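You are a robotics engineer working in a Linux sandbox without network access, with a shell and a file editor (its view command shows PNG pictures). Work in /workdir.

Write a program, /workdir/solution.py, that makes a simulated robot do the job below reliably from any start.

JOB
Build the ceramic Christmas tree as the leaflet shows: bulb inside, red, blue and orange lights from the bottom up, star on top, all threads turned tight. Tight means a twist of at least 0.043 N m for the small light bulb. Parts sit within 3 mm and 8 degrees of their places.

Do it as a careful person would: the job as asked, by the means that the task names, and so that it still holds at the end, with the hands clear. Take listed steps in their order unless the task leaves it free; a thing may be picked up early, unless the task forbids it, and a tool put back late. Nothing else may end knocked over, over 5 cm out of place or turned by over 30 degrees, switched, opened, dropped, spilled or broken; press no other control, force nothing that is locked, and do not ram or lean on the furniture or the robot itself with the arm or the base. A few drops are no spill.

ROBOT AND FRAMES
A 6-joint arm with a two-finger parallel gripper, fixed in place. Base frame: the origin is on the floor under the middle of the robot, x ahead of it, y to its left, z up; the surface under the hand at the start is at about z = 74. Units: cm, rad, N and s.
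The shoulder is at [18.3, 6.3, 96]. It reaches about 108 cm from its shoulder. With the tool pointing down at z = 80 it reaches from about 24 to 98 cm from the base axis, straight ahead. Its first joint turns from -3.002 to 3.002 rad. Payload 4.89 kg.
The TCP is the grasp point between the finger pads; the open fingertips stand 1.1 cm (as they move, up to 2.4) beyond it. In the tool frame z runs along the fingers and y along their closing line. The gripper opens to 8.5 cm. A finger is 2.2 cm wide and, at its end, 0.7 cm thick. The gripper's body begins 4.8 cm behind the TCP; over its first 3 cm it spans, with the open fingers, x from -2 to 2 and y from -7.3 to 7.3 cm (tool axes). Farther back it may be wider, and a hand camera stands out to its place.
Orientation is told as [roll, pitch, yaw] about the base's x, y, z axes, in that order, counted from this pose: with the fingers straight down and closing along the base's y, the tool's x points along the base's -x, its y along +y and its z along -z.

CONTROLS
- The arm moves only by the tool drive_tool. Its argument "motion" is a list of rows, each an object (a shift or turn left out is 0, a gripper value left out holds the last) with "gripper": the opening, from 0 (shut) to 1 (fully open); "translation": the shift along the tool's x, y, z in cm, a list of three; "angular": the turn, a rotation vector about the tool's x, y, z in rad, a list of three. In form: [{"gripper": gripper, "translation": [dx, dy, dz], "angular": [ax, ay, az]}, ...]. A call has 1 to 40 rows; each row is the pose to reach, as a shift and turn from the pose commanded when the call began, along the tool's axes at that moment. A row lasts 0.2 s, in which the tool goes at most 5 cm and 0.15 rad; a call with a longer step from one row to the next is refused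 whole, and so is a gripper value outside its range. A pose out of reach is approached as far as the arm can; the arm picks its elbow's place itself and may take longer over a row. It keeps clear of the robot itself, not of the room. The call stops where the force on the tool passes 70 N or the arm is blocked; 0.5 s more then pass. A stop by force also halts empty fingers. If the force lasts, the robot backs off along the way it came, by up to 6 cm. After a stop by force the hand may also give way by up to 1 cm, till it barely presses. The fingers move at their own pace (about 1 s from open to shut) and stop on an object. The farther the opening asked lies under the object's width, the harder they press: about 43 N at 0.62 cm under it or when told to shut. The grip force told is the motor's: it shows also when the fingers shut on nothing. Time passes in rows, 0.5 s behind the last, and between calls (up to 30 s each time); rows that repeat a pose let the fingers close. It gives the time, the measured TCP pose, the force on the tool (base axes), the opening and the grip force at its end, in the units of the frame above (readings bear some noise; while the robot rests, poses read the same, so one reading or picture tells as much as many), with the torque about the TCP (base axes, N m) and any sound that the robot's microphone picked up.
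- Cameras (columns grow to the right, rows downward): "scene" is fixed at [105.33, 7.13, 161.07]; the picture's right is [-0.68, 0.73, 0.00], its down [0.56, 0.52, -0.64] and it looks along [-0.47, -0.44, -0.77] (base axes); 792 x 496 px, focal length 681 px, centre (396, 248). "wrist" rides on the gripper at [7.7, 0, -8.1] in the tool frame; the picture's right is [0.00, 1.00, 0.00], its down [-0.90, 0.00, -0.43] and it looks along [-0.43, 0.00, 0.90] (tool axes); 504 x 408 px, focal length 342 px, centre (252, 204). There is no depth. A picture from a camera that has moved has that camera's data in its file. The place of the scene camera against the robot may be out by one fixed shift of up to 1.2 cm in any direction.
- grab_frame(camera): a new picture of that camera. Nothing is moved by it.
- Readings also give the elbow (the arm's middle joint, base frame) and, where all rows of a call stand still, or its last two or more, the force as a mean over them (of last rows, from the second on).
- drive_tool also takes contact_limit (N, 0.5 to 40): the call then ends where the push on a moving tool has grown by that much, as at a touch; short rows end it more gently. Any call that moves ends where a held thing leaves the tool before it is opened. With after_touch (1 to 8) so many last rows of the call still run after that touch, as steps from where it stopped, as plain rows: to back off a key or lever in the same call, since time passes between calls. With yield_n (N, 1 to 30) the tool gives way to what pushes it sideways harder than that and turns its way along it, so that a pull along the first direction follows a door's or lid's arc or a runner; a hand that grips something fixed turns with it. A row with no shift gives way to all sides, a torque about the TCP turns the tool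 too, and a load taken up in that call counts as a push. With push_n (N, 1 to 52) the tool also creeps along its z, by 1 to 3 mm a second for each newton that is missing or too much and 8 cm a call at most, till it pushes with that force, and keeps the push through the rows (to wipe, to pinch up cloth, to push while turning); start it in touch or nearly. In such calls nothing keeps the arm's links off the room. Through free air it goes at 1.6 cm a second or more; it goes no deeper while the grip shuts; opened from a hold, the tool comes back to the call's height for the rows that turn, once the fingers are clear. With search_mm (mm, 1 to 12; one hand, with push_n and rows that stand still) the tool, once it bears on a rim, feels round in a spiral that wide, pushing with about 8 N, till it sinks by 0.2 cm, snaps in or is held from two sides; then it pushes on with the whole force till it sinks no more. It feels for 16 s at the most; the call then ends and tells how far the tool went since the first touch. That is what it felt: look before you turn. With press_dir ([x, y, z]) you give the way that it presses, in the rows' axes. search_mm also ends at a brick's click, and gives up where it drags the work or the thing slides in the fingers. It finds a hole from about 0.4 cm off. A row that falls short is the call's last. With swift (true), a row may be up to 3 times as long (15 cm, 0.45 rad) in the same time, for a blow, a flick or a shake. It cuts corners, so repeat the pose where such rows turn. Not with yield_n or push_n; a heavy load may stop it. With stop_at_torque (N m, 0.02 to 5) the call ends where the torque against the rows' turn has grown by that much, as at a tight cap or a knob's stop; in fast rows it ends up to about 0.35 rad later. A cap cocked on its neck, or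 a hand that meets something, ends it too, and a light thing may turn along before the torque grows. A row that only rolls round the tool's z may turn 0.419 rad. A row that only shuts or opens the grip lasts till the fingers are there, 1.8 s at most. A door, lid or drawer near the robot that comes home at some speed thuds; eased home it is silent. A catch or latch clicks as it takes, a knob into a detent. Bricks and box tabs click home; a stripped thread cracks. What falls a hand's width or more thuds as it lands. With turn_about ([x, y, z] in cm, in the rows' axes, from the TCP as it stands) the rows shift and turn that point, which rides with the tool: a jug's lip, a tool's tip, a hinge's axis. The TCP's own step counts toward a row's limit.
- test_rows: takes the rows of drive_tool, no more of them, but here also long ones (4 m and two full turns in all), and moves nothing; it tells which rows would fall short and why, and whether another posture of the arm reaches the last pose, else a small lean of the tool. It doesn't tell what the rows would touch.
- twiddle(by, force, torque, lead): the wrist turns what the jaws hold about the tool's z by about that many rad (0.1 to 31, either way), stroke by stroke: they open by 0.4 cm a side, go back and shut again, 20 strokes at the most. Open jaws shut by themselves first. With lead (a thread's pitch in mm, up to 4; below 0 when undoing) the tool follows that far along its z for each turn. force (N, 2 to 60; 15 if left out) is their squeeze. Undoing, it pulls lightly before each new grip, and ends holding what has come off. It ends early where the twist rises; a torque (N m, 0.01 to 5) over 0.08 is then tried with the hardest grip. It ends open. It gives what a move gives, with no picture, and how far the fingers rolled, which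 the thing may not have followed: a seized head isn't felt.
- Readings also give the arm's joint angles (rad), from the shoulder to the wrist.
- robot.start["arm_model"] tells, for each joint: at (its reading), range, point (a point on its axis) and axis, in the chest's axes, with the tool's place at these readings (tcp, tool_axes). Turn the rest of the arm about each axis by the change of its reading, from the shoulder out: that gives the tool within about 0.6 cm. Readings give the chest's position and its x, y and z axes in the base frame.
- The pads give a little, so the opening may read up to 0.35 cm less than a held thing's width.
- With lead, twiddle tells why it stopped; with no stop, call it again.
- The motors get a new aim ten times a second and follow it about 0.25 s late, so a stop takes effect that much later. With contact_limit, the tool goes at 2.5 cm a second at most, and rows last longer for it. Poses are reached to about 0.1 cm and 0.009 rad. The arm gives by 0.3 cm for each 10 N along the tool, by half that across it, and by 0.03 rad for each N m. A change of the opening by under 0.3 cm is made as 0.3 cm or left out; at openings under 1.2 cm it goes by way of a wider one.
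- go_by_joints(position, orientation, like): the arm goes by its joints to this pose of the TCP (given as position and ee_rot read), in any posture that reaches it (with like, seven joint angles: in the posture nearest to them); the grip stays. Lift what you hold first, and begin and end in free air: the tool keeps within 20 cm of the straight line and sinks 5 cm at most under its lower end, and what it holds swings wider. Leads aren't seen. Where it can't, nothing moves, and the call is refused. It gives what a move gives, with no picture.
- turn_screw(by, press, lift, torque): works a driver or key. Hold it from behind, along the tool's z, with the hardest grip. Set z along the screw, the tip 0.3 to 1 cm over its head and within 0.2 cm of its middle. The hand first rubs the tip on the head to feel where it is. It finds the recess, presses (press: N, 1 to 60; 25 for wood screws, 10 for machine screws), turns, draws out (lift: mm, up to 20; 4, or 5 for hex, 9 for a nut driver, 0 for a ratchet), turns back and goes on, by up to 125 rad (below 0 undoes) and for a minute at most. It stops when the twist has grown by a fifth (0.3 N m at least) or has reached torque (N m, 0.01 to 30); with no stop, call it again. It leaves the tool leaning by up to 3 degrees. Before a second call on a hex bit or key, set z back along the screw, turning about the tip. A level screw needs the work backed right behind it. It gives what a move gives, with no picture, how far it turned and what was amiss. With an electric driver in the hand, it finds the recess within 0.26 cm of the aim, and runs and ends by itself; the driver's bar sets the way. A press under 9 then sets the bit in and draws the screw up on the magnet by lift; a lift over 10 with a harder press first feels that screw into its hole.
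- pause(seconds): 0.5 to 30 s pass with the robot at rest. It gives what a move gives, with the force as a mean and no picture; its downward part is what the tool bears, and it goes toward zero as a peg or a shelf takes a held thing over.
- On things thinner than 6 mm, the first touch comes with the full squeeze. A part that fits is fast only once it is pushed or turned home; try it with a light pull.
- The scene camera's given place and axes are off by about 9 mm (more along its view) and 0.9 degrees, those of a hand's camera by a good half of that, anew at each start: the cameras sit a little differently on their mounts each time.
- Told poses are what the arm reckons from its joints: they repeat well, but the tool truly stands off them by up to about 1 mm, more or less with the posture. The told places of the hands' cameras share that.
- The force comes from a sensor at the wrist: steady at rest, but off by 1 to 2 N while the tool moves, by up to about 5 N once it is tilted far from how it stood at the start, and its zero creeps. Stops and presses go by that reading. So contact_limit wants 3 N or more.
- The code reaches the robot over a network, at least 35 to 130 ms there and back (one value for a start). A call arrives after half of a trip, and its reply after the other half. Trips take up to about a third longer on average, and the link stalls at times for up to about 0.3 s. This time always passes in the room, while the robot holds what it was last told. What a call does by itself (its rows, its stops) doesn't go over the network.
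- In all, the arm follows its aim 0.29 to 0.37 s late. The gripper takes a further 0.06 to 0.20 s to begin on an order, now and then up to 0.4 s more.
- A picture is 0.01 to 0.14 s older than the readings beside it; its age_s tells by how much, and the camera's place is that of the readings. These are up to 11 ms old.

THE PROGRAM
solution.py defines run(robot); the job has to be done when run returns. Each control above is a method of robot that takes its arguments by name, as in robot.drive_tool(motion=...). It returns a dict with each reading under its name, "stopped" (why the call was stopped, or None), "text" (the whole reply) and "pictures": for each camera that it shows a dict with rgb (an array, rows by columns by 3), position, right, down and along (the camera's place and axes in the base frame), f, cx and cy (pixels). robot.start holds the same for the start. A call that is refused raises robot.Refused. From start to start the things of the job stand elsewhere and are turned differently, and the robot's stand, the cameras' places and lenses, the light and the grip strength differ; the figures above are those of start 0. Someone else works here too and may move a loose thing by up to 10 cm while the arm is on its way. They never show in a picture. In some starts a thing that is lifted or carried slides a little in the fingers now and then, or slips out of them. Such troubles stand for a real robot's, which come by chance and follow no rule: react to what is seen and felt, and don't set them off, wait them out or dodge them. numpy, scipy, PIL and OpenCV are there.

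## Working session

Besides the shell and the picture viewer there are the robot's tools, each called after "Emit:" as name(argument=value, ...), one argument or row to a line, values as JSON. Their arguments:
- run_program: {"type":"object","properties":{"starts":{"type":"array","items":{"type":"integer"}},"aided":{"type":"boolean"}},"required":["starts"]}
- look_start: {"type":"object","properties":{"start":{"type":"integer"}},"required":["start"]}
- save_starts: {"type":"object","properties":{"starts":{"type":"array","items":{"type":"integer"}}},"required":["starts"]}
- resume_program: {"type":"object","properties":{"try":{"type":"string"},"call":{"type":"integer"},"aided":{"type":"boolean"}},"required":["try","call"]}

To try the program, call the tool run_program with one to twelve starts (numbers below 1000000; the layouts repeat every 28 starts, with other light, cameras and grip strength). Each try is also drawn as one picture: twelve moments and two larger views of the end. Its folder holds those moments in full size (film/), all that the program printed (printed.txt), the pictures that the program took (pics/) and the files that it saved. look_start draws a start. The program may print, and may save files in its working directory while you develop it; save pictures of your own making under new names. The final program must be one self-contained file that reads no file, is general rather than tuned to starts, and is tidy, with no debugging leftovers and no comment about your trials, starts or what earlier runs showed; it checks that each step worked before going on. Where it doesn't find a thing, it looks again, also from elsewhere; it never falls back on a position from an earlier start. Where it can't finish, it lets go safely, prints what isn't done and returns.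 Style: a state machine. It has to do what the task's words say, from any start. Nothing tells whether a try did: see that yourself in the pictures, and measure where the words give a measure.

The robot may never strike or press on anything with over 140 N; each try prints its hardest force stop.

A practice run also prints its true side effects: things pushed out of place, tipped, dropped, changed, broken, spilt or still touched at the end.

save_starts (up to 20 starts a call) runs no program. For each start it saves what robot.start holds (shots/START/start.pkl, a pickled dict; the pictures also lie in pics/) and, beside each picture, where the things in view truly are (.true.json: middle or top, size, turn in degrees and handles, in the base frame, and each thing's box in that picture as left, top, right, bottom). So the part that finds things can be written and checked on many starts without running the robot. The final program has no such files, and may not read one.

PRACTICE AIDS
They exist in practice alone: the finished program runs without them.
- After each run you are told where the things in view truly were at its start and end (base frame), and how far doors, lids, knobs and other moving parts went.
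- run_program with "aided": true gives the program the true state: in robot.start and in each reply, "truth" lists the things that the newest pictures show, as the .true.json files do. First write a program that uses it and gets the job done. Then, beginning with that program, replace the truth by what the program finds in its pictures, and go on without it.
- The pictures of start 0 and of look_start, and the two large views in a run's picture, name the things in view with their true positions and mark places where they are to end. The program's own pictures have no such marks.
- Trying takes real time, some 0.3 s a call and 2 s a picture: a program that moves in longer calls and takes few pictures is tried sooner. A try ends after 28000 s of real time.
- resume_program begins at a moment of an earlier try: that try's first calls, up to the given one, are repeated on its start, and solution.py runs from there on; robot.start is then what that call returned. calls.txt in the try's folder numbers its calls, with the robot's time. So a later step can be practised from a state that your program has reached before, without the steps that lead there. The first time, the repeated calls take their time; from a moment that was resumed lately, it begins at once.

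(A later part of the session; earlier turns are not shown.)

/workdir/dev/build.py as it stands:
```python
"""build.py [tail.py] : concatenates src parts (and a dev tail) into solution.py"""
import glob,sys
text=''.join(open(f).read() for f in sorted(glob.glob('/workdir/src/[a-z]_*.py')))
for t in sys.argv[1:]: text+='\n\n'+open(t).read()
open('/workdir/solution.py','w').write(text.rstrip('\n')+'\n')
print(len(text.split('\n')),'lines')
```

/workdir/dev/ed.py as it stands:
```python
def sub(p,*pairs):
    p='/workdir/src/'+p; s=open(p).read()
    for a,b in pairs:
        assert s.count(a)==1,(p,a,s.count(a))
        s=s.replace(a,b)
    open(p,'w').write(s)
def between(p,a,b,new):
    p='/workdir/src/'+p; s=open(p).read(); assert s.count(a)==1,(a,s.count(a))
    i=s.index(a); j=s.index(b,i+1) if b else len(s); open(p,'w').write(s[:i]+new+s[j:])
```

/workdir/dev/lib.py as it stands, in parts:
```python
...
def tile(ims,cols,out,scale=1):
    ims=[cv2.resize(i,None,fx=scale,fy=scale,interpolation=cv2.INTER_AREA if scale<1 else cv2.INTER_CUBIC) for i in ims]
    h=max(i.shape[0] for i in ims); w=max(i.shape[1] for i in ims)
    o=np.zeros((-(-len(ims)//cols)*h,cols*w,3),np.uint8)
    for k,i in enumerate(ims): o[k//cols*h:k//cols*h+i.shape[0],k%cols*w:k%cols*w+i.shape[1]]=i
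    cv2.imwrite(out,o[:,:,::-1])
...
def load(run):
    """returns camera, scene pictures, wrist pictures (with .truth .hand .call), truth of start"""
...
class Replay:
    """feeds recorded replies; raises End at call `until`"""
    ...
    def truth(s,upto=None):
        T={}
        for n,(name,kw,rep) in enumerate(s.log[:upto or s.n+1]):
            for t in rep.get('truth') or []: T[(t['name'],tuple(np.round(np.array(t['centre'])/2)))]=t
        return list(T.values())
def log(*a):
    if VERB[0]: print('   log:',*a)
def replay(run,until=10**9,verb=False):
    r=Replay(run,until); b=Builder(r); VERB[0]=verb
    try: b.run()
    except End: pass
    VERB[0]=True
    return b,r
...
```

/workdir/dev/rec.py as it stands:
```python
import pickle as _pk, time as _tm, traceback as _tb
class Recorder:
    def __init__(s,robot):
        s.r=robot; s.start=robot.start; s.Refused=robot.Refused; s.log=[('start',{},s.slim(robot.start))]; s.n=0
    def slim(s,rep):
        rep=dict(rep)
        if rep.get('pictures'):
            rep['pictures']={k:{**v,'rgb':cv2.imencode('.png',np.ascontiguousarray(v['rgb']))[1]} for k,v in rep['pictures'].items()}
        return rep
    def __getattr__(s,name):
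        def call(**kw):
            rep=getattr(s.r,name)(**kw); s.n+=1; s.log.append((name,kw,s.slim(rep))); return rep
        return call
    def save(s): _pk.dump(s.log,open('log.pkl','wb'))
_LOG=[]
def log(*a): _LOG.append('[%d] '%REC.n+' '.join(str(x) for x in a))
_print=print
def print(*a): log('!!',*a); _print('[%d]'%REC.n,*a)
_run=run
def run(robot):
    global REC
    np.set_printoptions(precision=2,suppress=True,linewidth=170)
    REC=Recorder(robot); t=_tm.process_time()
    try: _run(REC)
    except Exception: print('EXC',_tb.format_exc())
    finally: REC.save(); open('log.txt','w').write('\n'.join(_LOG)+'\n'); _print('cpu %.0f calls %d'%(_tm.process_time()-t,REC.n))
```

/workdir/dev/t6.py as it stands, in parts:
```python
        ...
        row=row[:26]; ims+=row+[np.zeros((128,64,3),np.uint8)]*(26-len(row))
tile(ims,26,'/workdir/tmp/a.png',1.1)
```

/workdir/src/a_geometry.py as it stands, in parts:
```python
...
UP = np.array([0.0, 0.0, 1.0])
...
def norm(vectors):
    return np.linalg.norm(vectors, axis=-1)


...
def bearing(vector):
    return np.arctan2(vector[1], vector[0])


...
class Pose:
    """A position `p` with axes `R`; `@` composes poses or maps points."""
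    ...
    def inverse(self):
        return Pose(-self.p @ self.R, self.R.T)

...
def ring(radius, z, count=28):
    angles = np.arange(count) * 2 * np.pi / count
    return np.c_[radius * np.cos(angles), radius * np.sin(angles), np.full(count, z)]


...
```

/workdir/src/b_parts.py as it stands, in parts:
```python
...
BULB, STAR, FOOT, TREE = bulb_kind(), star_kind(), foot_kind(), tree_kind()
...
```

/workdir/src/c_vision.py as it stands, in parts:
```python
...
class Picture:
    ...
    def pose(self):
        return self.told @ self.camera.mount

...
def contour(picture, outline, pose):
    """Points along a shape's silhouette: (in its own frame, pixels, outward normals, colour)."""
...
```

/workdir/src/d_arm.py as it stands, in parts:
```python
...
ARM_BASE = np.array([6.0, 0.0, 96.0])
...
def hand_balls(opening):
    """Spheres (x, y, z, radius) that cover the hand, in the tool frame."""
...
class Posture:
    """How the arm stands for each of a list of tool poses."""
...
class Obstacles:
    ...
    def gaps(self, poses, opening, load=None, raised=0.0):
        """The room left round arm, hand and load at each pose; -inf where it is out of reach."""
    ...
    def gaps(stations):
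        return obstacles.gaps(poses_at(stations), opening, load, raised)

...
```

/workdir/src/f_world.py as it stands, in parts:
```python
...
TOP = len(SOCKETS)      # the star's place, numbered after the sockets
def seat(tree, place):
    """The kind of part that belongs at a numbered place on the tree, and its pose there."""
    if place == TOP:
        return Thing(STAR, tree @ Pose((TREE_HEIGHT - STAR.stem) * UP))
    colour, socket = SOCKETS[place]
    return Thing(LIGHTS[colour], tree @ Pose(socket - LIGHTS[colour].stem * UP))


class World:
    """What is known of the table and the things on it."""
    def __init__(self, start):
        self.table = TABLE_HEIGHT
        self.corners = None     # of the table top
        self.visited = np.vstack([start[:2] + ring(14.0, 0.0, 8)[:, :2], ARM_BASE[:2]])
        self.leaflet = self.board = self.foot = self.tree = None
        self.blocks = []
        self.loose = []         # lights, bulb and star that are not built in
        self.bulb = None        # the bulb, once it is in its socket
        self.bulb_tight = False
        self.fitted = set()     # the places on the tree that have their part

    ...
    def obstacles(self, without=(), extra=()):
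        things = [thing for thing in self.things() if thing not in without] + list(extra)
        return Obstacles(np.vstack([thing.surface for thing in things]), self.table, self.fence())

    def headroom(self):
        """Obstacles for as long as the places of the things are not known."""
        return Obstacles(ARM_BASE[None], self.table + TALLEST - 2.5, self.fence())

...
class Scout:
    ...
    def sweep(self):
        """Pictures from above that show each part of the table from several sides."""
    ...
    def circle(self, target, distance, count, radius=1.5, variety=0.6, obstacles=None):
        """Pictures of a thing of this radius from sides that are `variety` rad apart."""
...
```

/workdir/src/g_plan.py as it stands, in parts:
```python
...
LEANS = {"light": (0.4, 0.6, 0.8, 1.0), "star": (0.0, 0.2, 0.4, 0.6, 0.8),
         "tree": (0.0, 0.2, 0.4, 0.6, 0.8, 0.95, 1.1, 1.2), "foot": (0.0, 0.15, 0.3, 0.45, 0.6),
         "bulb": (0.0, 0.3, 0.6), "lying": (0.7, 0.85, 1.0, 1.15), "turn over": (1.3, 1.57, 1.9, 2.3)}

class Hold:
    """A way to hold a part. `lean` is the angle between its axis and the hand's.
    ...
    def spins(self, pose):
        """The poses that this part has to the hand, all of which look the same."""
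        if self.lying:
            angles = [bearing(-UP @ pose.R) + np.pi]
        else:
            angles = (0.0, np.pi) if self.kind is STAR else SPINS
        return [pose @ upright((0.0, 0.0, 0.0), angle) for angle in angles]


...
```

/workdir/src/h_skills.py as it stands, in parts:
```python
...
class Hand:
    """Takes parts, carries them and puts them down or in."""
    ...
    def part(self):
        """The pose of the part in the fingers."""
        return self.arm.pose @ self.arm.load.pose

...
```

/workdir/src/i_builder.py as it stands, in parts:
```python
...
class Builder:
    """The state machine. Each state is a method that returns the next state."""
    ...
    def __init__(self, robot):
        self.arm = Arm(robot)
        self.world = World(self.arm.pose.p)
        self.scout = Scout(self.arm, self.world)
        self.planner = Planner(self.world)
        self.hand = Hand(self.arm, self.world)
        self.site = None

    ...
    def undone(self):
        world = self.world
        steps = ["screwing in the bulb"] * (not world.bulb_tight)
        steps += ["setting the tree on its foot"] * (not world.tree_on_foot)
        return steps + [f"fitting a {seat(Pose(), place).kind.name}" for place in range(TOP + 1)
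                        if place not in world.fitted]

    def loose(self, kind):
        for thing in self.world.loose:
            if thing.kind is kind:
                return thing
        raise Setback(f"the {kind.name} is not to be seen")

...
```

Emit:
run_program(
  starts=[2,12],
  aided=true,
)

```text
start 2: the program ran to its end; ended at 576 s after 292 calls; force stops 0; side effects: none; picture: runs/015_start2/film.png
truly, at the start (base frame, cm): ceramic tree foot middle [67.4, -51.9, 76.8], turned 24.0 degrees; ceramic tree middle [94.4, -48.7, 83.9], turned 167.0 degrees; red peg light middle [55.8, -36.0, 75.9], turned -8.0 degrees; red peg light middle [63.6, -34.9, 75.9], turned 44.0 degrees; red peg light middle [47.0, -51.0, 76.7], turned -146.0 degrees; red peg light middle [36.3, -29.9, 75.9], turned -142.0 degrees; blue peg light middle [29.4, -57.0, 75.9], turned -166.0 degrees; blue peg light middle [56.8, -65.1, 75.9], turned -16.0 degrees; blue peg light middle [80.6, -47.5, 75.9], turned 61.0 degrees; blue peg light middle [28.1, -45.9, 75.9], turned 169.0 degrees; orange peg light middle [44.9, -60.5, 75.9], turned 113.0 degrees; orange peg light middle [25.3, -40.0, 75.9], turned -27.0 degrees; orange peg light middle [30.0, -27.3, 75.9], turned 107.0 degrees; orange peg light middle [61.9, -27.2, 75.9], turned -148.0 degrees; tree star middle [51.2, -60.1, 78.1], turned -176.0 degrees; small light bulb middle [47.4, -29.4, 75.1], turned 145.0 degrees
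truly, at the end (base frame, cm): ceramic tree foot middle [64.8, -51.6, 76.8], turned 23.0 degrees; ceramic tree middle [94.4, -48.7, 83.9], turned 167.0 degrees; red peg light middle [55.8, -36.0, 75.9], turned -8.0 degrees; red peg light middle [63.6, -34.9, 75.9], turned 44.0 degrees; red peg light middle [47.0, -51.0, 76.7], turned -146.0 degrees; red peg light middle [36.3, -29.9, 75.9], turned -142.0 degrees; blue peg light middle [29.4, -57.0, 75.9], turned -166.0 degrees; blue peg light middle [56.8, -65.1, 75.9], turned -16.0 degrees; blue peg light middle [80.6, -47.5, 75.9], turned 61.0 degrees; blue peg light middle [28.1, -45.9, 75.9], turned 169.0 degrees; orange peg light middle [44.9, -60.5, 75.9], turned 113.0 degrees; orange peg light middle [25.3, -40.0, 75.9], turned -27.0 degrees; orange peg light middle [30.0, -27.3, 75.9], turned 107.0 degrees; orange peg light middle [61.9, -27.2, 75.9], turned -148.0 degrees; tree star middle [51.2, -60.1, 78.1], turned -176.0 degrees; small light bulb middle [47.4, -29.4, 75.1], turned 145.0 degrees
[73] insert_bulb: the hand does not get at the bulb
[111] insert_bulb: the hand does not get at the bulb
[148] insert_bulb: the bulb is not where it was
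[186] insert_bulb: the hand does not get at the bulb
[222] insert_bulb: the hand does not get at the bulb
[254] insert_bulb: the hand does not get at the bulb
[291] insert_bulb: the hand does not get at the bulb
[292] Not done: screwing in the bulb, setting the tree on its foot, fitting a red light, fitting a red light, fitting a red light, fitting a red light, fitting a blue light, fitting a blue light, fitting a blue light, fitting a blue light, fitting a orange light, fitting a orange light, fitting a orange light, fitting a orange light, fitting a star.
cpu 70 calls 292

start 12: the program ran to its end; ended at 4 s after 7 calls; force stops 0; side effects: none; picture: runs/015_start12/film.png
truly, at the start (base frame, cm): ceramic tree foot middle [82.7, -6.3, 76.8], turned -62.0 degrees; ceramic tree middle [66.2, 20.7, 83.9], turned 11.0 degrees; red peg light middle [92.5, -24.2, 75.9], turned -175.0 degrees; red peg light middle [88.9, -23.1, 75.9], turned -98.0 degrees; red peg light middle [54.8, -23.8, 75.9], turned 176.0 degrees; red peg light middle [74.5, 5.9, 75.9], turned -31.0 degrees; blue peg light middle [57.8, -15.5, 75.9], turned 49.0 degrees; blue peg light middle [88.7, -32.4, 75.9], turned 118.0 degrees; blue peg light middle [69.7, -4.4, 75.9], turned 125.0 degrees; blue peg light middle [61.8, 4.9, 75.9], turned 96.0 degrees; orange peg light middle [51.9, -35.8, 75.9], turned 75.0 degrees; orange peg light middle [66.8, -8.2, 75.9], turned 117.0 degrees; orange peg light middle [52.5, -27.2, 75.9], turned -128.0 degrees; orange peg light middle [60.7, -4.6, 75.9], turned -164.0 degrees; tree star middle [82.1, -21.4, 78.1], turned -87.0 degrees; small light bulb middle [75.5, -46.8, 75.1], turned -118.0 degrees
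truly, at the end (base frame, cm): ceramic tree foot middle [82.7, -6.3, 76.8], turned -62.0 degrees; ceramic tree middle [66.2, 20.7, 83.9], turned 11.0 degrees; red peg light middle [92.5, -24.2, 75.9], turned -175.0 degrees; red peg light middle [88.9, -23.1, 75.9], turned -98.0 degrees; red peg light middle [54.8, -23.8, 75.9], turned 176.0 degrees; red peg light middle [74.5, 5.9, 75.9], turned -31.0 degrees; blue peg light middle [57.8, -15.5, 75.9], turned 49.0 degrees; blue peg light middle [88.7, -32.4, 75.9], turned 118.0 degrees; blue peg light middle [69.7, -4.4, 75.9], turned 125.0 degrees; blue peg light middle [61.8, 4.9, 75.9], turned 96.0 degrees; orange peg light middle [51.9, -35.8, 75.9], turned 75.0 degrees; orange peg light middle [66.8, -8.2, 75.9], turned 117.0 degrees; orange peg light middle [52.5, -27.2, 75.9], turned -128.0 degrees; orange peg light middle [60.7, -4.6, 75.9], turned -164.0 degrees; tree star middle [82.1, -21.4, 78.1], turned -87.0 degrees; small light bulb middle [75.5, -46.8, 75.1], turned -118.0 degrees
[1] survey: no free way for the arm
[2] survey: no free way for the arm
[3] survey: no free way for the arm
[4] survey: no free way for the arm
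[5] survey: no free way for the arm
[6] survey: no free way for the arm
[7] survey: no free way for the arm
[7] Not done: screwing in the bulb, setting the tree on its foot, fitting a red light, fitting a red light, fitting a red light, fitting a red light, fitting a blue light, fitting a blue light, fitting a blue light, fitting a blue light, fitting a orange light, fitting a orange light, fitting a orange light, fitting a orange light, fitting a star.
cpu 3 calls 7
```

```bash
cd /workdir/dev; python - <<'EOF'
import json,glob,collections
c=collections.Counter()
for n in range(28):
    names=set()
    for f in glob.glob(f'../shots/{n}/pics/*.true.json'):
        d=json.load(open(f)); d=d['things'] if isinstance(d,dict) else d
        names|={t['name'] for t in d}
    c.update(names)
print(c); print([t for t in d if 'bulb' in t['name'] or 'leaf' in t['name']])
EOF
cat > p1.py <<'EOF'
from lib import *
b,r=replay('015_start2',73)
w=b.world; bulb=b.loose(BULB); print(bulb.pose.p,bulb.pose.axis,[t for t in r.truth() if 'bulb' in t['name']][-1])
around=w.obstacles([bulb])
for lean in LEANS['lying']+LEANS['turn over']:
    h=Hold(BULB,lean,True); hand=h.spins(bulb.pose)[0]@h.pose.inverse()
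    B=hand_balls(round(h.opening,1)); g=around.points.query(hand@B[:,:3])[0]-B[:,3]; gz=(hand@B[:,:3])[:,2]-w.table-B[:,3]
    print(lean,h.contact,hand.axis,hand.R[:,0],around.gaps([hand],h.opening),Posture([hand]).spare,Posture([hand]).roll,g.min(),gz.min(),B[gz.argmin()])
r=Replay('015_start12'); b=Builder(r)
try: b.scout.sweep()
except Setback as e: print(e)
o=b.world.headroom(); print(b.arm.pose.p,o.gaps([b.arm.pose],8.5),b.world.corners)
EOF
python p1.py
```

```text
Counter({'ceramic tree': 28, 'blue peg light': 28, 'ceramic tree foot': 28, 'tree star': 28, 'red peg light': 28, 'orange peg light': 28, 'small light bulb': 28, 'peg light holder': 1})
[{'name': 'small light bulb', 'centre': [41.1, -80.3, 75.1], 'size': [2.2, 2.2, 5.2], 'yaw': 36.0, 'tilt': 90, 'foot_top_z': [74.0, 76.2], 'box': [387, 208, 401, 223]}]
insert_bulb: the hand does not get at the bulb
[ 45.27 -27.97  75.19] [ 0.84 -0.54 -0.06] {'name': 'small light bulb', 'centre': [47.4, -29.4, 75.1], 'size': [2.2, 2.2, 5.2], 'yaw': 145.0, 'tilt': 90, 'foot_top_z': [74.0, 76.2]}
0.7 [-0.4   0.    1.75] [-0.61  0.39  0.69] [-0.58  0.38 -0.72] [-inf] [-1.12] [-2.99] 0.5392058730468645 -16.049535825875743 [  9.    0.  -10.2   2.1]
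0.85 [-0.4   0.    1.74] [-0.51  0.33  0.79] [-0.66  0.43 -0.61] [-inf] [-0.83] [-2.96] 1.072269799111976 -16.19708525564789 [  9.    0.  -10.2   2.1]
1.0 [-0.38  0.    1.72] [-0.41  0.27  0.87] [-0.73  0.48 -0.49] [-inf] [-0.11] [-2.93] 1.5586565372112124 -16.77851079859993 [  0.    0.  -13.5   4.4]
1.15 [-0.34  0.    1.69] [-0.29  0.19  0.94] [-0.79  0.51 -0.35] [-30.08] [0.76] [-2.9] 1.9766391607124971 -17.639357123132008 [  0.    0.  -13.5   4.4]
1.3 [-0.28  0.    1.63] [-0.17  0.11  0.98] [-0.82  0.53 -0.21] [-31.11] [1.17] [-2.87] 2.3163110279296975 -18.159059139784738 [  0.    0.  -13.5   4.4]
1.57 [-0.07  0.    1.44] [ 0.05 -0.03  1.  ] [-0.84  0.54  0.06] [-31.4] [1.82] [-2.83] 2.6976556664413174 -18.207000643721386 [  0.    0.  -13.5   4.4]
1.9 [0.31 0.   1.66] [ 0.32 -0.21  0.92] [-0.78  0.5   0.38] [-32.46] [2.35] [-2.79] 3.3582695001936242 -17.42878725516809 [  0.    0.  -13.5   4.4]
2.3 [0.4  0.   1.74] [ 0.6  -0.39  0.7 ] [-0.59  0.38  0.71] [-30.53] [2.33] [-2.79] 3.6993746720129645 -14.302454786572229 [  0.    0.  -13.5   4.4]
no free way for the arm
[ 41.3  -20.27 109.49] [-5.54] [[ 96.75 -57.  ]
 [115.25 -36.  ]
 [114.75  56.  ]
 [ 48.75  57.5 ]
 [ 48.25 -46.5 ]
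 [ 88.75 -56.5 ]]
```

```bash
cd /workdir/dev; python - <<'EOF'
from ed import *
sub('g_plan.py',('[bearing(-UP @ pose.R) + np.pi]','[bearing(-UP @ pose.R)]'))
sub('f_world.py',('''        self.visited = np.vstack([start[:2] + ring(14.0, 0.0, 8)[:, :2], ARM_BASE[:2]])
''','''        arm = np.vstack([start.p, Posture([start]).links[0], ARM_BASE])
        self.visited = (arm[:, None] + ring(13.0, 0.0, 8)).reshape(-1, 3)[:, :2]
'''))
sub('i_builder.py',('World(self.arm.pose.p)','World(self.arm.pose)'),
('''        return steps + [f"fitting a {seat(Pose(), place).kind.name}" for place in range(TOP + 1)
                        if place not in world.fitted]''','''        return steps + [f"{seat(Pose(), place).kind.name} (place {place + 1})"
                        for place in range(TOP + 1) if place not in world.fitted]'''),
('"screwing in the bulb"','"bulb screwed tight"'),('"setting the tree on its foot"','"tree on its foot"'))
EOF
grep -n "World(" *.py | head; sed -i 's/^def print(\*a): log(.!!.,\*a); _print(.\[%d\].%REC.n,\*a)/def print(*a): log("!!",*a); _print("[%d]"%REC.n," ".join(map(str,a))[:(900 if a[0]=="EXC" else 90)] if a[0]!="EXC" else "EXC "+a[1][-300:])/' rec.py; grep -n "def print" rec.py; cd ..; python dev/build.py dev/rec.py
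```

```text
t2.py:6:    w=World(np.array(st['position'])); t=time.time(); w.trace_table([P]); 
t3.py:7:    w=World(np.zeros(3)); w.trace_table(S+W[:n]); t=time.time()
t4.py:3:w=World(np.zeros(3)); w.trace_table(S+W[:n]); print(w.corners)
t5.py:6:    w=World(np.zeros(3)); w.trace_table(S+W[:n]); ch=Chart(W[:n],74,w.corners); b,_=ch.search(BOARD,np.arange(0,np.pi,.06))
t6.py:5:    w=World(np.zeros(3)); w.trace_table(S+W[:n]); ch=Chart(W[:n],74,w.corners); b,_=ch.search(BOARD,np.arange(0,np.pi,.06)); calibrate(cam,b,W[n:n+7])
x_sweep.py:2:    arm=Arm(robot); world=World(arm.pose.p); sc=Scout(arm,world); sc.rise()
18:def print(*a): log("!!",*a); _print("[%d]"%REC.n," ".join(map(str,a))[:(900 if a[0]=="EXC" else 90)] if a[0]!="EXC" else "EXC "+a[1][-300:])
2222 lines
```

Emit:
run_program(
  starts=[2,12],
  aided=true,
)

```text
start 2: the program ran to its end; ended at 643 s after 283 calls; force stops 0; side effects: tree red is still touched; picture: runs/016_start2/film.png
truly, at the start (base frame, cm): ceramic tree foot middle [67.4, -51.9, 76.8], turned 24.0 degrees; ceramic tree middle [94.4, -48.7, 83.9], turned 167.0 degrees; red peg light middle [55.8, -36.0, 75.9], turned -8.0 degrees; red peg light middle [63.6, -34.9, 75.9], turned 44.0 degrees; red peg light middle [47.0, -51.0, 76.7], turned -146.0 degrees; red peg light middle [36.3, -29.9, 75.9], turned -142.0 degrees; blue peg light middle [29.4, -57.0, 75.9], turned -166.0 degrees; blue peg light middle [56.8, -65.1, 75.9], turned -16.0 degrees; blue peg light middle [80.6, -47.5, 75.9], turned 61.0 degrees; blue peg light middle [28.1, -45.9, 75.9], turned 169.0 degrees; orange peg light middle [44.9, -60.5, 75.9], turned 113.0 degrees; orange peg light middle [25.3, -40.0, 75.9], turned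 -27.0 degrees; orange peg light middle [30.0, -27.3, 75.9], turned 107.0 degrees; orange peg light middle [61.9, -27.2, 75.9], turned -148.0 degrees; tree star middle [51.2, -60.1, 78.1], turned -176.0 degrees; small light bulb middle [47.4, -29.4, 75.1], turned 145.0 degrees
truly, at the end (base frame, cm): ceramic tree foot middle [63.2, -49.4, 76.8], turned 21.0 degrees; ceramic tree middle [63.2, -49.5, 87.5], turned 150.0 degrees; red peg light middle [55.0, -45.0, 106.9], turned -3.0 degrees; red peg light middle [63.6, -34.9, 75.9], turned 44.0 degrees; red peg light middle [47.0, -51.0, 76.7], turned -146.0 degrees; red peg light middle [36.3, -29.9, 75.9], turned -142.0 degrees; blue peg light middle [29.4, -57.0, 75.9], turned -166.0 degrees; blue peg light middle [56.8, -65.1, 75.9], turned -16.0 degrees; blue peg light middle [80.6, -47.5, 75.9], turned 61.0 degrees; blue peg light middle [28.1, -45.9, 75.9], turned 169.0 degrees; orange peg light middle [44.9, -60.5, 75.9], turned 113.0 degrees; orange peg light middle [25.3, -40.0, 75.9], turned -27.0 degrees; orange peg light middle [30.0, -27.3, 75.9], turned 107.0 degrees; orange peg light middle [61.9, -27.2, 75.9], turned -148.0 degrees; tree star middle [51.2, -60.1, 78.1], turned -176.0 degrees; peg light holder middle [41.5, -43.5, 75.0], turned 180.0 degrees
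[171] place_tree: the tree met something on its way down
[282] fit_light: the arm stopped: stopped in row 31: the arm was blocked (forearm on something o
[282] recover: the hand does not get at the board
[282] recover: the hand does not get at the board
[282] recover: the hand does not get at the board
[282] recover: the hand does not get at the board
[282] recover: the hand does not get at the board
[282] recover: the hand does not get at the board
[282] give_up: the hand does not get at the board
[283] Not done: red light (place 1), red light (place 2), red light (place 3), red light (place 
cpu 54 calls 283

start 12: the program ran to its end; ended at 2602 s after 1725 calls; force stops 1, the hardest at 77 N; side effects: tree blue is still touched; picture: runs/016_start12/film.png
truly, at the start (base frame, cm): ceramic tree foot middle [82.7, -6.3, 76.8], turned -62.0 degrees; ceramic tree middle [66.2, 20.7, 83.9], turned 11.0 degrees; red peg light middle [92.5, -24.2, 75.9], turned -175.0 degrees; red peg light middle [88.9, -23.1, 75.9], turned -98.0 degrees; red peg light middle [54.8, -23.8, 75.9], turned 176.0 degrees; red peg light middle [74.5, 5.9, 75.9], turned -31.0 degrees; blue peg light middle [57.8, -15.5, 75.9], turned 49.0 degrees; blue peg light middle [88.7, -32.4, 75.9], turned 118.0 degrees; blue peg light middle [69.7, -4.4, 75.9], turned 125.0 degrees; blue peg light middle [61.8, 4.9, 75.9], turned 96.0 degrees; orange peg light middle [51.9, -35.8, 75.9], turned 75.0 degrees; orange peg light middle [66.8, -8.2, 75.9], turned 117.0 degrees; orange peg light middle [52.5, -27.2, 75.9], turned -128.0 degrees; orange peg light middle [60.7, -4.6, 75.9], turned -164.0 degrees; tree star middle [82.1, -21.4, 78.1], turned -87.0 degrees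; small light bulb middle [75.5, -46.8, 75.1], turned -118.0 degrees
truly, at the end (base frame, cm): ceramic tree foot middle [82.6, -6.2, 76.8], turned -71.0 degrees; ceramic tree middle [80.5, -3.0, 88.1], turned 20.0 degrees; red peg light middle [73.2, -6.6, 82.1], turned -135.0 degrees; red peg light middle [83.8, -11.4, 83.8], turned 84.0 degrees; blue peg light middle [76.3, 1.6, 86.4], turned 31.0 degrees; blue peg light middle [64.5, -35.9, 107.4], turned 166.0 degrees; blue peg light middle [73.7, -35.3, 76.7], turned -180.0 degrees; orange peg light middle [51.9, -35.8, 75.9], turned 75.0 degrees; orange peg light middle [66.8, -8.2, 75.9], turned 117.0 degrees; orange peg light middle [52.5, -27.2, 75.9], turned -128.0 degrees; orange peg light middle [60.7, -4.6, 75.9], turned -164.0 degrees; tree star middle [82.1, -21.4, 78.1], turned -87.0 degrees; peg light holder middle [68.6, -28.5, 75.0], turned -89.0 degrees; bulb holder middle [83.0, -33.5, 75.0], turned -90.0 degrees; star holder middle [82.1, -21.4, 75.0], turned -87.0 degrees
[421] fit_light: the arm stopped: stopped in row 4: the force on the tool passed its limit at 77
[654] fit_light: the arm stopped: stopped in row 19: the arm was blocked (hand on something outs
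[1003] fit_light: the blue light does not go into its hole
[1152] recover: the blue light does not go into its hole
[1297] recover: the blue light does not go into its hole
[1437] recover: the blue light does not go into its hole
[1575] recover: the blue light does not go into its hole
[1724] give_up: the blue light does not go into its hole
[1725] Not done: blue light (place 5), blue light (place 8), orange light (place 9), orange light
cpu 107 calls 1725
```

```bash
cd /workdir; grep -v "STATE decide" runs/016_start2/log.txt | cut -c1-250 | head -32; grep -v "STATE decide" runs/016_start12/log.txt | cut -c1-220 | head -48
```

```text
[0] STATE survey
[50] site [ 63.25 -49.5   73.93] foot [ 67.37 -51.88  73.9 ]
[50] STATE move_foot
[64] set_down foot [ 0.01  0.09 -0.03] tilt 0.00 F [ 0.1 -0.4 -5.2]
[73] STATE insert_bulb
[101] insert bulb mouth [ 63.2  -49.43  79.63] sunk 0.18/0.90 now [-0.08  0.09 -0.17] tilt 0.01 F [0.3 5.  1.7]
[111] insert bulb mouth [ 63.2  -49.43  79.63] sunk 0.01/0.90 now [ 0.17  0.01 -0.02] tilt 0.01 F [0.3 4.8 2.4]
[122] insert bulb mouth [ 63.2  -49.43  79.63] sunk 0.76/0.90 now [-0.03  0.09 -0.77] tilt 0.03 F [0.4 4.5 1.9]
[131] STATE tighten_bulb
[139] twiddle 6.004 None [ 0.09  0.   -0.3 ] [0.04, -0.05, 0.01]
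[140] twiddle 6.004 None [ 0.01  0.01 -0.5 ] [0.01, -0.09, 0.02]
[141] twiddle 6.004 None [-0.03 -0.01 -0.72] [-0.01, 0.0, 0.02]
[142] twiddle 0.541 the twist at the wrist rose to the torque asked for [-0.04  0.   -0.71] [-0.02, -0.05, 0.01]
[151] STATE place_tree
[170] set_down tree [ 0.18 -0.19  1.13] tilt 0.01 F [0.82 3.31 2.08]
[171] !! place_tree: the tree met something on its way down
[171] STATE recover
[181] set_down tree [-0.06 -0.01 -0.02] tilt 0.01 F [ 0.7  4.2 -0.9]
[183] STATE survey
[223] STATE place_tree
[246] set_down tree [-0.06  0.03  0.04] tilt 0.00 F [ 0.1  3.  -1.7]
[258] tree on foot [ 0.05 -0.12  3.54] tilt 0.002
[258] STATE fit_light
[279] insert red light mouth [ 56.01 -45.21  81.08] sunk 1.14/1.15 now [-1.55  0.88  0.16] tilt 1.16 F [-0.5  0.8  1.5]
[282] !! fit_light: the arm stopped: stopped in row 31: the arm was blocked (forearm on something outside); the commanded pose is now the measured one
[282] STATE recover
[282] !! recover: the hand does not get at the board
[282] STATE recover
[282] !! recover: the hand does not get at the board
[282] STATE recover
[282] !! recover: the hand does not get at the board
[282] STATE recover
[0] STATE survey
[52] site [82.66 -6.38 74.02] foot [82.66 -6.38 74.02]
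[52] STATE insert_bulb
[85] insert bulb mouth [82.66 -6.38 79.72] sunk 0.38/0.90 now [-0.25  0.15 -0.37] tilt 0.07 F [-2.3 -1.7  1.2]
[95] STATE tighten_bulb
[103] twiddle 6.004 None [ 0.02  0.07 -0.18] [0.01, 0.01, -0.03]
[104] twiddle 6.004 None [ 0.08  0.06 -0.39] [0.08, 0.02, -0.04]
[105] twiddle 6.004 None [ 0.09  0.06 -0.56] [0.07, -0.03, -0.01]
[106] twiddle 0.559 the twist at the wrist rose to the torque asked for [ 0.07  0.05 -0.57] [0.03, -0.03, 0.0]
[115] STATE place_tree
[142] set_down tree [-0.08 -0.07 -0.06] tilt 0.00 F [ 0.2 -0.3 -1.8]
[154] tree on foot [-0.15 -0.04  3.62] tilt 0.001
[154] STATE fit_light
[178] insert red light mouth [74.4  -8.65 81.24] sunk 0.38/1.15 now [ 0.13  0.09 -0.36] tilt 0.04 F [ 1.5 -0.5  0.2]
[190] insert red light mouth [74.38 -8.63 81.24] sunk 1.27/1.15 now [ 0.2   0.11 -1.06] tilt 0.10 F [-0.09 -1.02  3.79]
[193] STATE fit_light
[220] insert red light mouth [80.24  1.62 81.24] sunk 1.23/1.15 now [-0.11  0.25 -1.03] tilt 0.02 F [ 0.9 -0.8  0.7]
[223] STATE fit_light
[250] insert red light mouth [ 84.72 -14.38  81.23] sunk 0.06/1.15 now [ 0.13 -0.11 -0.05] tilt 0.01 F [-0.4 -1.1  1.3]
[262] insert red light mouth [ 84.73 -14.4   81.23] sunk 0.13/1.15 now [ 0.14  0.02 -0.11] tilt 0.02 F [-0.6 -0.1  1.6]
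[274] insert red light mouth [ 84.74 -14.42  81.23] sunk 1.26/1.15 now [ 0.02 -0.29 -1.18] tilt 0.11 F [ 0.6  -0.92  4.25]
[277] STATE fit_light
[302] insert red light mouth [90.5  -4.09 81.24] sunk 1.04/1.15 now [ 0.02  0.   -0.58] tilt 0.17 F [ 0.5 -0.7  0.7]
[305] STATE fit_light
[335] insert blue light mouth [78.56 -1.4  86.28] sunk 1.19/1.15 now [-0.12  0.18 -1.1 ] tilt 0.02 F [ 0.3 -1.7  0.5]
[338] STATE fit_light
[365] insert blue light mouth [ 77.51 -10.25  86.28] sunk 1.23/1.15 now [-0.09 -0.02 -1.24] tilt 0.04 F [ 0.6 -1.   1.9]
[368] STATE fit_light
[395] insert blue light mouth [ 86.36 -11.34  86.28] sunk 0.99/1.12 now [ 0.45 -0.47 -0.62] tilt 0.05 F [ 0.  -1.1  0.9]
[406] insert blue light mouth [ 86.39 -11.29  86.28] sunk -0.85/0.50 now [0.22 0.   1.1 ] tilt 0.08 F [-0.4 -0.5  1.2]
[417] insert blue light mouth [ 86.36 -11.28  86.28] sunk -1.24/0.21 now [0.06 0.28 0.6 ] tilt 0.61 F [ 0.3 -1.3  0.6]
[421] !! fit_light: the arm stopped: stopped in row 4: the force on the tool passed its limit at 77 N (the readings are from after the stop); the commanded pose is now the measured one
[421] STATE recover
[437] insert blue light mouth [ 63.45 -35.31  76.  ] sunk -0.93/0.45 now [-0.01 -0.02  0.93] tilt 0.01 F [-0.4 -0.6  0.8]
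[449] insert blue light mouth [ 63.43 -35.32  76.  ] sunk -0.89/0.46 now [ 0.19 -0.    0.92] tilt 0.05 F [-0.4 -0.8  1.3]
[461] insert blue light mouth [ 63.47 -35.36  76.  ] sunk -0.89/0.43 now [-0.06  0.19  0.88] tilt 0.01 F [ 0.3 -1.1  1.5]
[473] insert blue light mouth [ 63.45 -35.33  76.  ] sunk -0.90/0.42 now [-0.21 -0.03  0.88] tilt 0.01 F [ 0.1 -0.5  1.1]
[485] insert blue light mouth [ 63.46 -35.33  76.  ] sunk -0.87/0.44 now [-0.04 -0.19  0.87] tilt 0.02 F [ 0.2 -0.8  1.6]
[495] insert blue light mouth [ 63.47 -35.31  76.  ] sunk -0.89/0.43 now [ 0.45 -0.01  0.85] tilt 0.01 F [ 0.  -0.4  1.1]
[505] insert blue light mouth [ 63.49 -35.33  76.  ] sunk -0.85/0.45 now [0.32 0.28 0.85] tilt 0.03 F [-0.2 -1.   1.3]
[517] insert blue light mouth [ 63.47 -35.35  76.  ] sunk -0.84/0.47 now [0.02 0.4  0.84] tilt 0.02 F [ 0.  -0.3  1.3]
[528] insert blue light mouth [ 63.45 -35.32  76.  ] sunk -0.81/0.49 now [-0.31  0.31  0.83] tilt 0.03 F [-0.5 -0.8  1.6]
[539] insert blue light mouth [ 63.49 -35.33  76.  ] sunk -0.82/0.47 now [-0.49  0.04  0.8 ] tilt 0.01 F [-0.1 -0.5  1.6]
[551] insert blue light mouth [ 63.5  -35.34  76.  ] sunk 0.37/0.48 now [-0.24 -0.27 -0.37] tilt 0.03 F [-0.1 -0.6  1.6]
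[554] STATE survey
[593] STATE fit_light
[619] insert blue light mouth [86.14 -9.47 87.49] sunk -0.15/0.97 now [ 0.03 -0.09  0.56] tilt 0.09 F [ 0.6 -0.5  1.1]
[629] insert blue light mouth [86.14 -9.5  87.49] sunk -0.86/0.43 now [ 0.21 -0.02  0.94] tilt 0.03 F [-0.2 -0.1  2. ]
```

View /workdir/runs/016_start2/film.png

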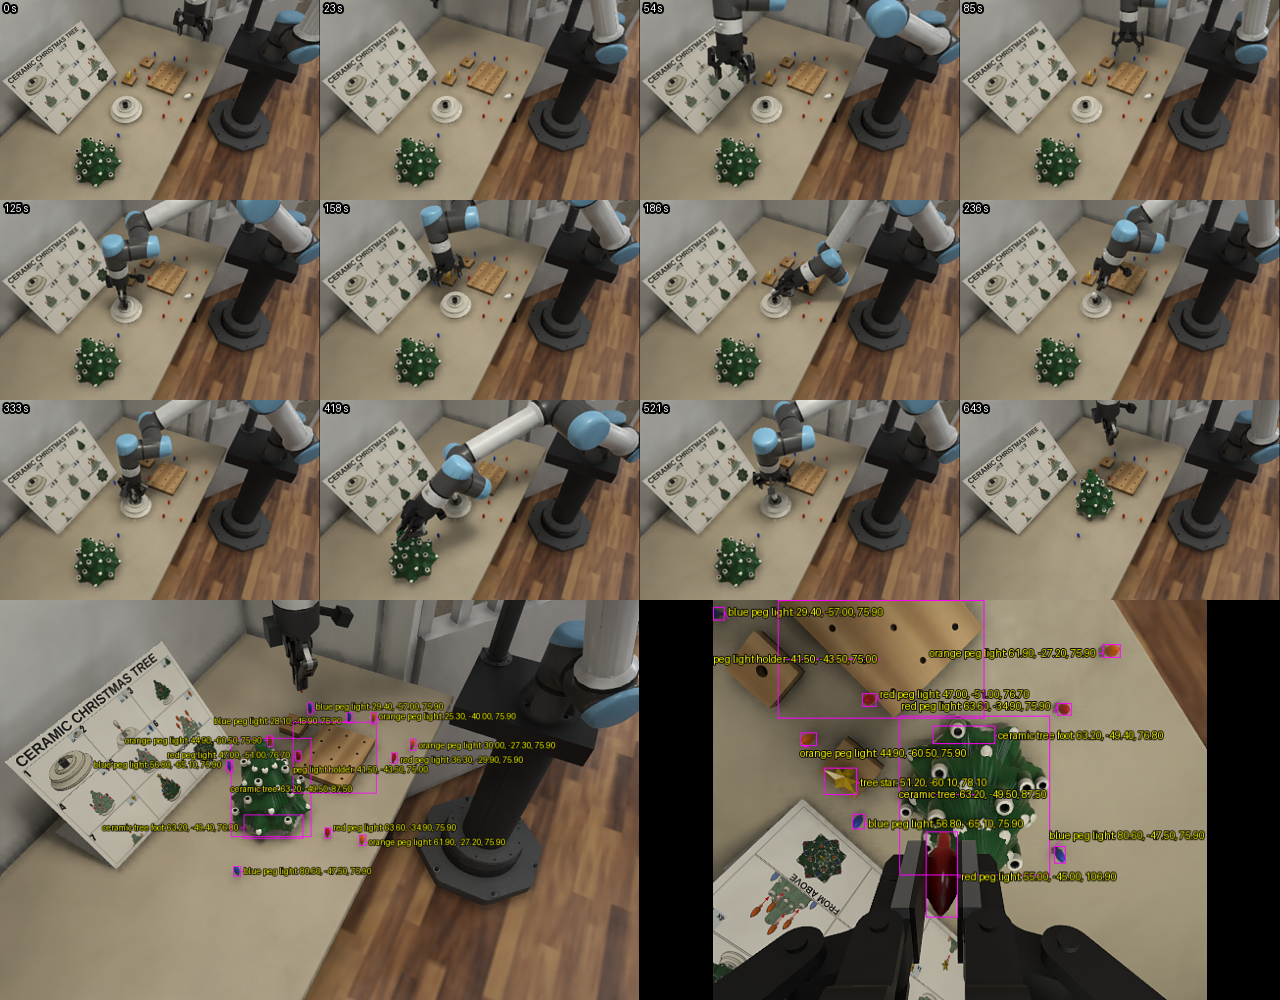

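```bash
cd /workdir/dev; cat > h1.py <<'EOF'
from lib import *
run=sys.argv[1]; lo,hi=int(sys.argv[2]),int(sys.argv[3]); ims=[]
old=Hand.look_at_load
def new(s):
    before=s.part; P=old(s); r=s.arm.robot; k=s.arm.load.kind
    if r.n>=lo:
        mid={'bulb':2.6,'star':3.35,'tree':10.05}.get(k.name,1.9)
        c=s.part@(mid*UP); T=[t for t in r.log[r.n][2]['truth'] if k.name.split()[0] in t['name'] and 'holder' not in t['name'] and 'foot' not in t['name']]
        t=min(T,key=lambda t:norm(t['centre']-c)) if T else None
        R=s.arm.pose.R
        print(r.n,k.name,'lean',s.hold.lean,'before',(before@(mid*UP)-t['centre'])@R if t else None,'after',(c-t['centre'])@R if t else None,'tilt %.0f %.0f true'%(np.degrees(before.tilt),np.degrees(s.part.tilt)),t and t['tilt'],'h %.2f'%s.part.p[2])
        im=cv2.resize(P.rgb[150:390,172:332],None,fx=2,fy=2,interpolation=cv2.INTER_CUBIC)
        for _,px,_,_ in contour(P,k.outline,s.part):
            for u in px: cv2.circle(im,tuple(np.round((u-[172,150])*2+.5).astype(int)),0,(0,255,0),1)
        cv2.putText(im,str(r.n),(5,20),0,.6,(255,255,0),2); ims.append(im)
    return P
Hand.look_at_load=new
replay(run,hi); tile(ims[:10],5,'/tmp/a.png',0.9)
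EOF
python h1.py 016_start12 160 420
```

```text
170 red light lean 0.25 before [-0.07 -0.01  0.05] after [-0.04 -0.07  0.07] tilt 0 1 true 0 h 83.55
178 red light lean 0.25 before [-0.02 -0.1   0.05] after [-0.04 -0.09  0.03] tilt 1 2 true 0 h 80.88
180 red light lean 0.25 before [-0.06 -0.13  0.02] after [-0.05 -0.12  0.02] tilt 2 1 true 0 h 82.80
190 red light lean 0.25 before [ 0.03 -0.05  0.03] after [ 0.17 -0.03 -0.21] tilt 1 6 true 0 h 80.18
210 red light lean 0.25 before [-0.06 -0.01  0.03] after [-0.12 -0.09 -0.01] tilt 0 1 true 1 h 83.54
220 red light lean 0.25 before [-0.15 -0.09  0.02] after [ 0.08 -0.06 -0.24] tilt 1 1 true 1 h 80.21
240 red light lean 0.25 before [0.03 0.05 0.06] after [-0.01  0.09  0.03] tilt 0 1 true 1 h 83.57
250 red light lean 0.25 before [0.01 0.03 0.02] after [0.01 0.04 0.01] tilt 1 1 true 0 h 81.18
252 red light lean 0.25 before [ 0.01  0.04 -0.05] after [ 0.02  0.03 -0.05] tilt 1 1 true 0 h 82.74
262 red light lean 0.25 before [-0.   0.1 -0. ] after [-0.02  0.11 -0.03] tilt 1 1 true 1 h 81.13
264 red light lean 0.25 before [-0.03 -0.   -0.09] after [ 0.01  0.02 -0.07] tilt 1 1 true 0 h 82.76
274 red light lean 0.25 before [0.02 0.15 0.02] after [ 0.25  0.12 -0.11] tilt 1 7 true 0 h 80.05
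294 red light lean 0.12 before [-0.01  0.08  0.03] after [ 0.07  0.09 -0.19] tilt 0 2 true 1 h 83.78
302 red light lean 0.12 before [ 0.04  0.09 -0.21] after [ 0.37  0.1  -0.67] tilt 0 10 true 2 h 80.66
323 blue light lean 0.25 before [-0.09 -0.04  0.03] after [-0.08 -0.1   0.03] tilt 0 1 true 1 h 88.49
335 blue light lean 0.25 before [-0.14 -0.05  0.04] after [ 0.05 -0.07 -0.1 ] tilt 1 1 true 3 h 85.19
355 blue light lean 0.25 before [ 0.01 -0.04  0.02] after [-0.01 -0.03  0.  ] tilt 0 1 true 0 h 88.70
365 blue light lean 0.25 before [ 0.02 -0.03 -0.06] after [ 0.04 -0.03 -0.05] tilt 1 2 true 0 h 85.04
385 blue light lean 0.12 before [-0.02  0.04 -0.02] after [ 0.12  0.09 -0.27] tilt 0 2 true 1 h 88.76
395 blue light lean 0.12 before [ 0.19  0.12 -0.21] after [ 0.67  0.11 -0.62] tilt 0 3 true 2 h 85.66
397 blue light lean 0.12 before [ 0.65  0.14 -0.65] after [ 0.73  0.12 -0.89] tilt 3 5 true 2 h 88.33
406 blue light lean 0.12 before [ 0.75  0.   -0.93] after [ 0.86  0.01 -1.18] tilt 0 4 true 7 h 87.38
408 blue light lean 0.12 before [ 0.85  0.02 -1.11] after [ 0.99  0.03 -1.13] tilt 4 3 true 7 h 88.03
417 blue light lean 0.12 before [ 0.94  0.05 -1.17] after [ 1.82  0.02 -0.15] tilt 1 35 true 10 h 86.88
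419 blue light lean 0.12 before [ 1.87  0.01 -0.12] after [ 1.8  -0.01  0.1 ] tilt 35 44 true 10 h 87.22
```

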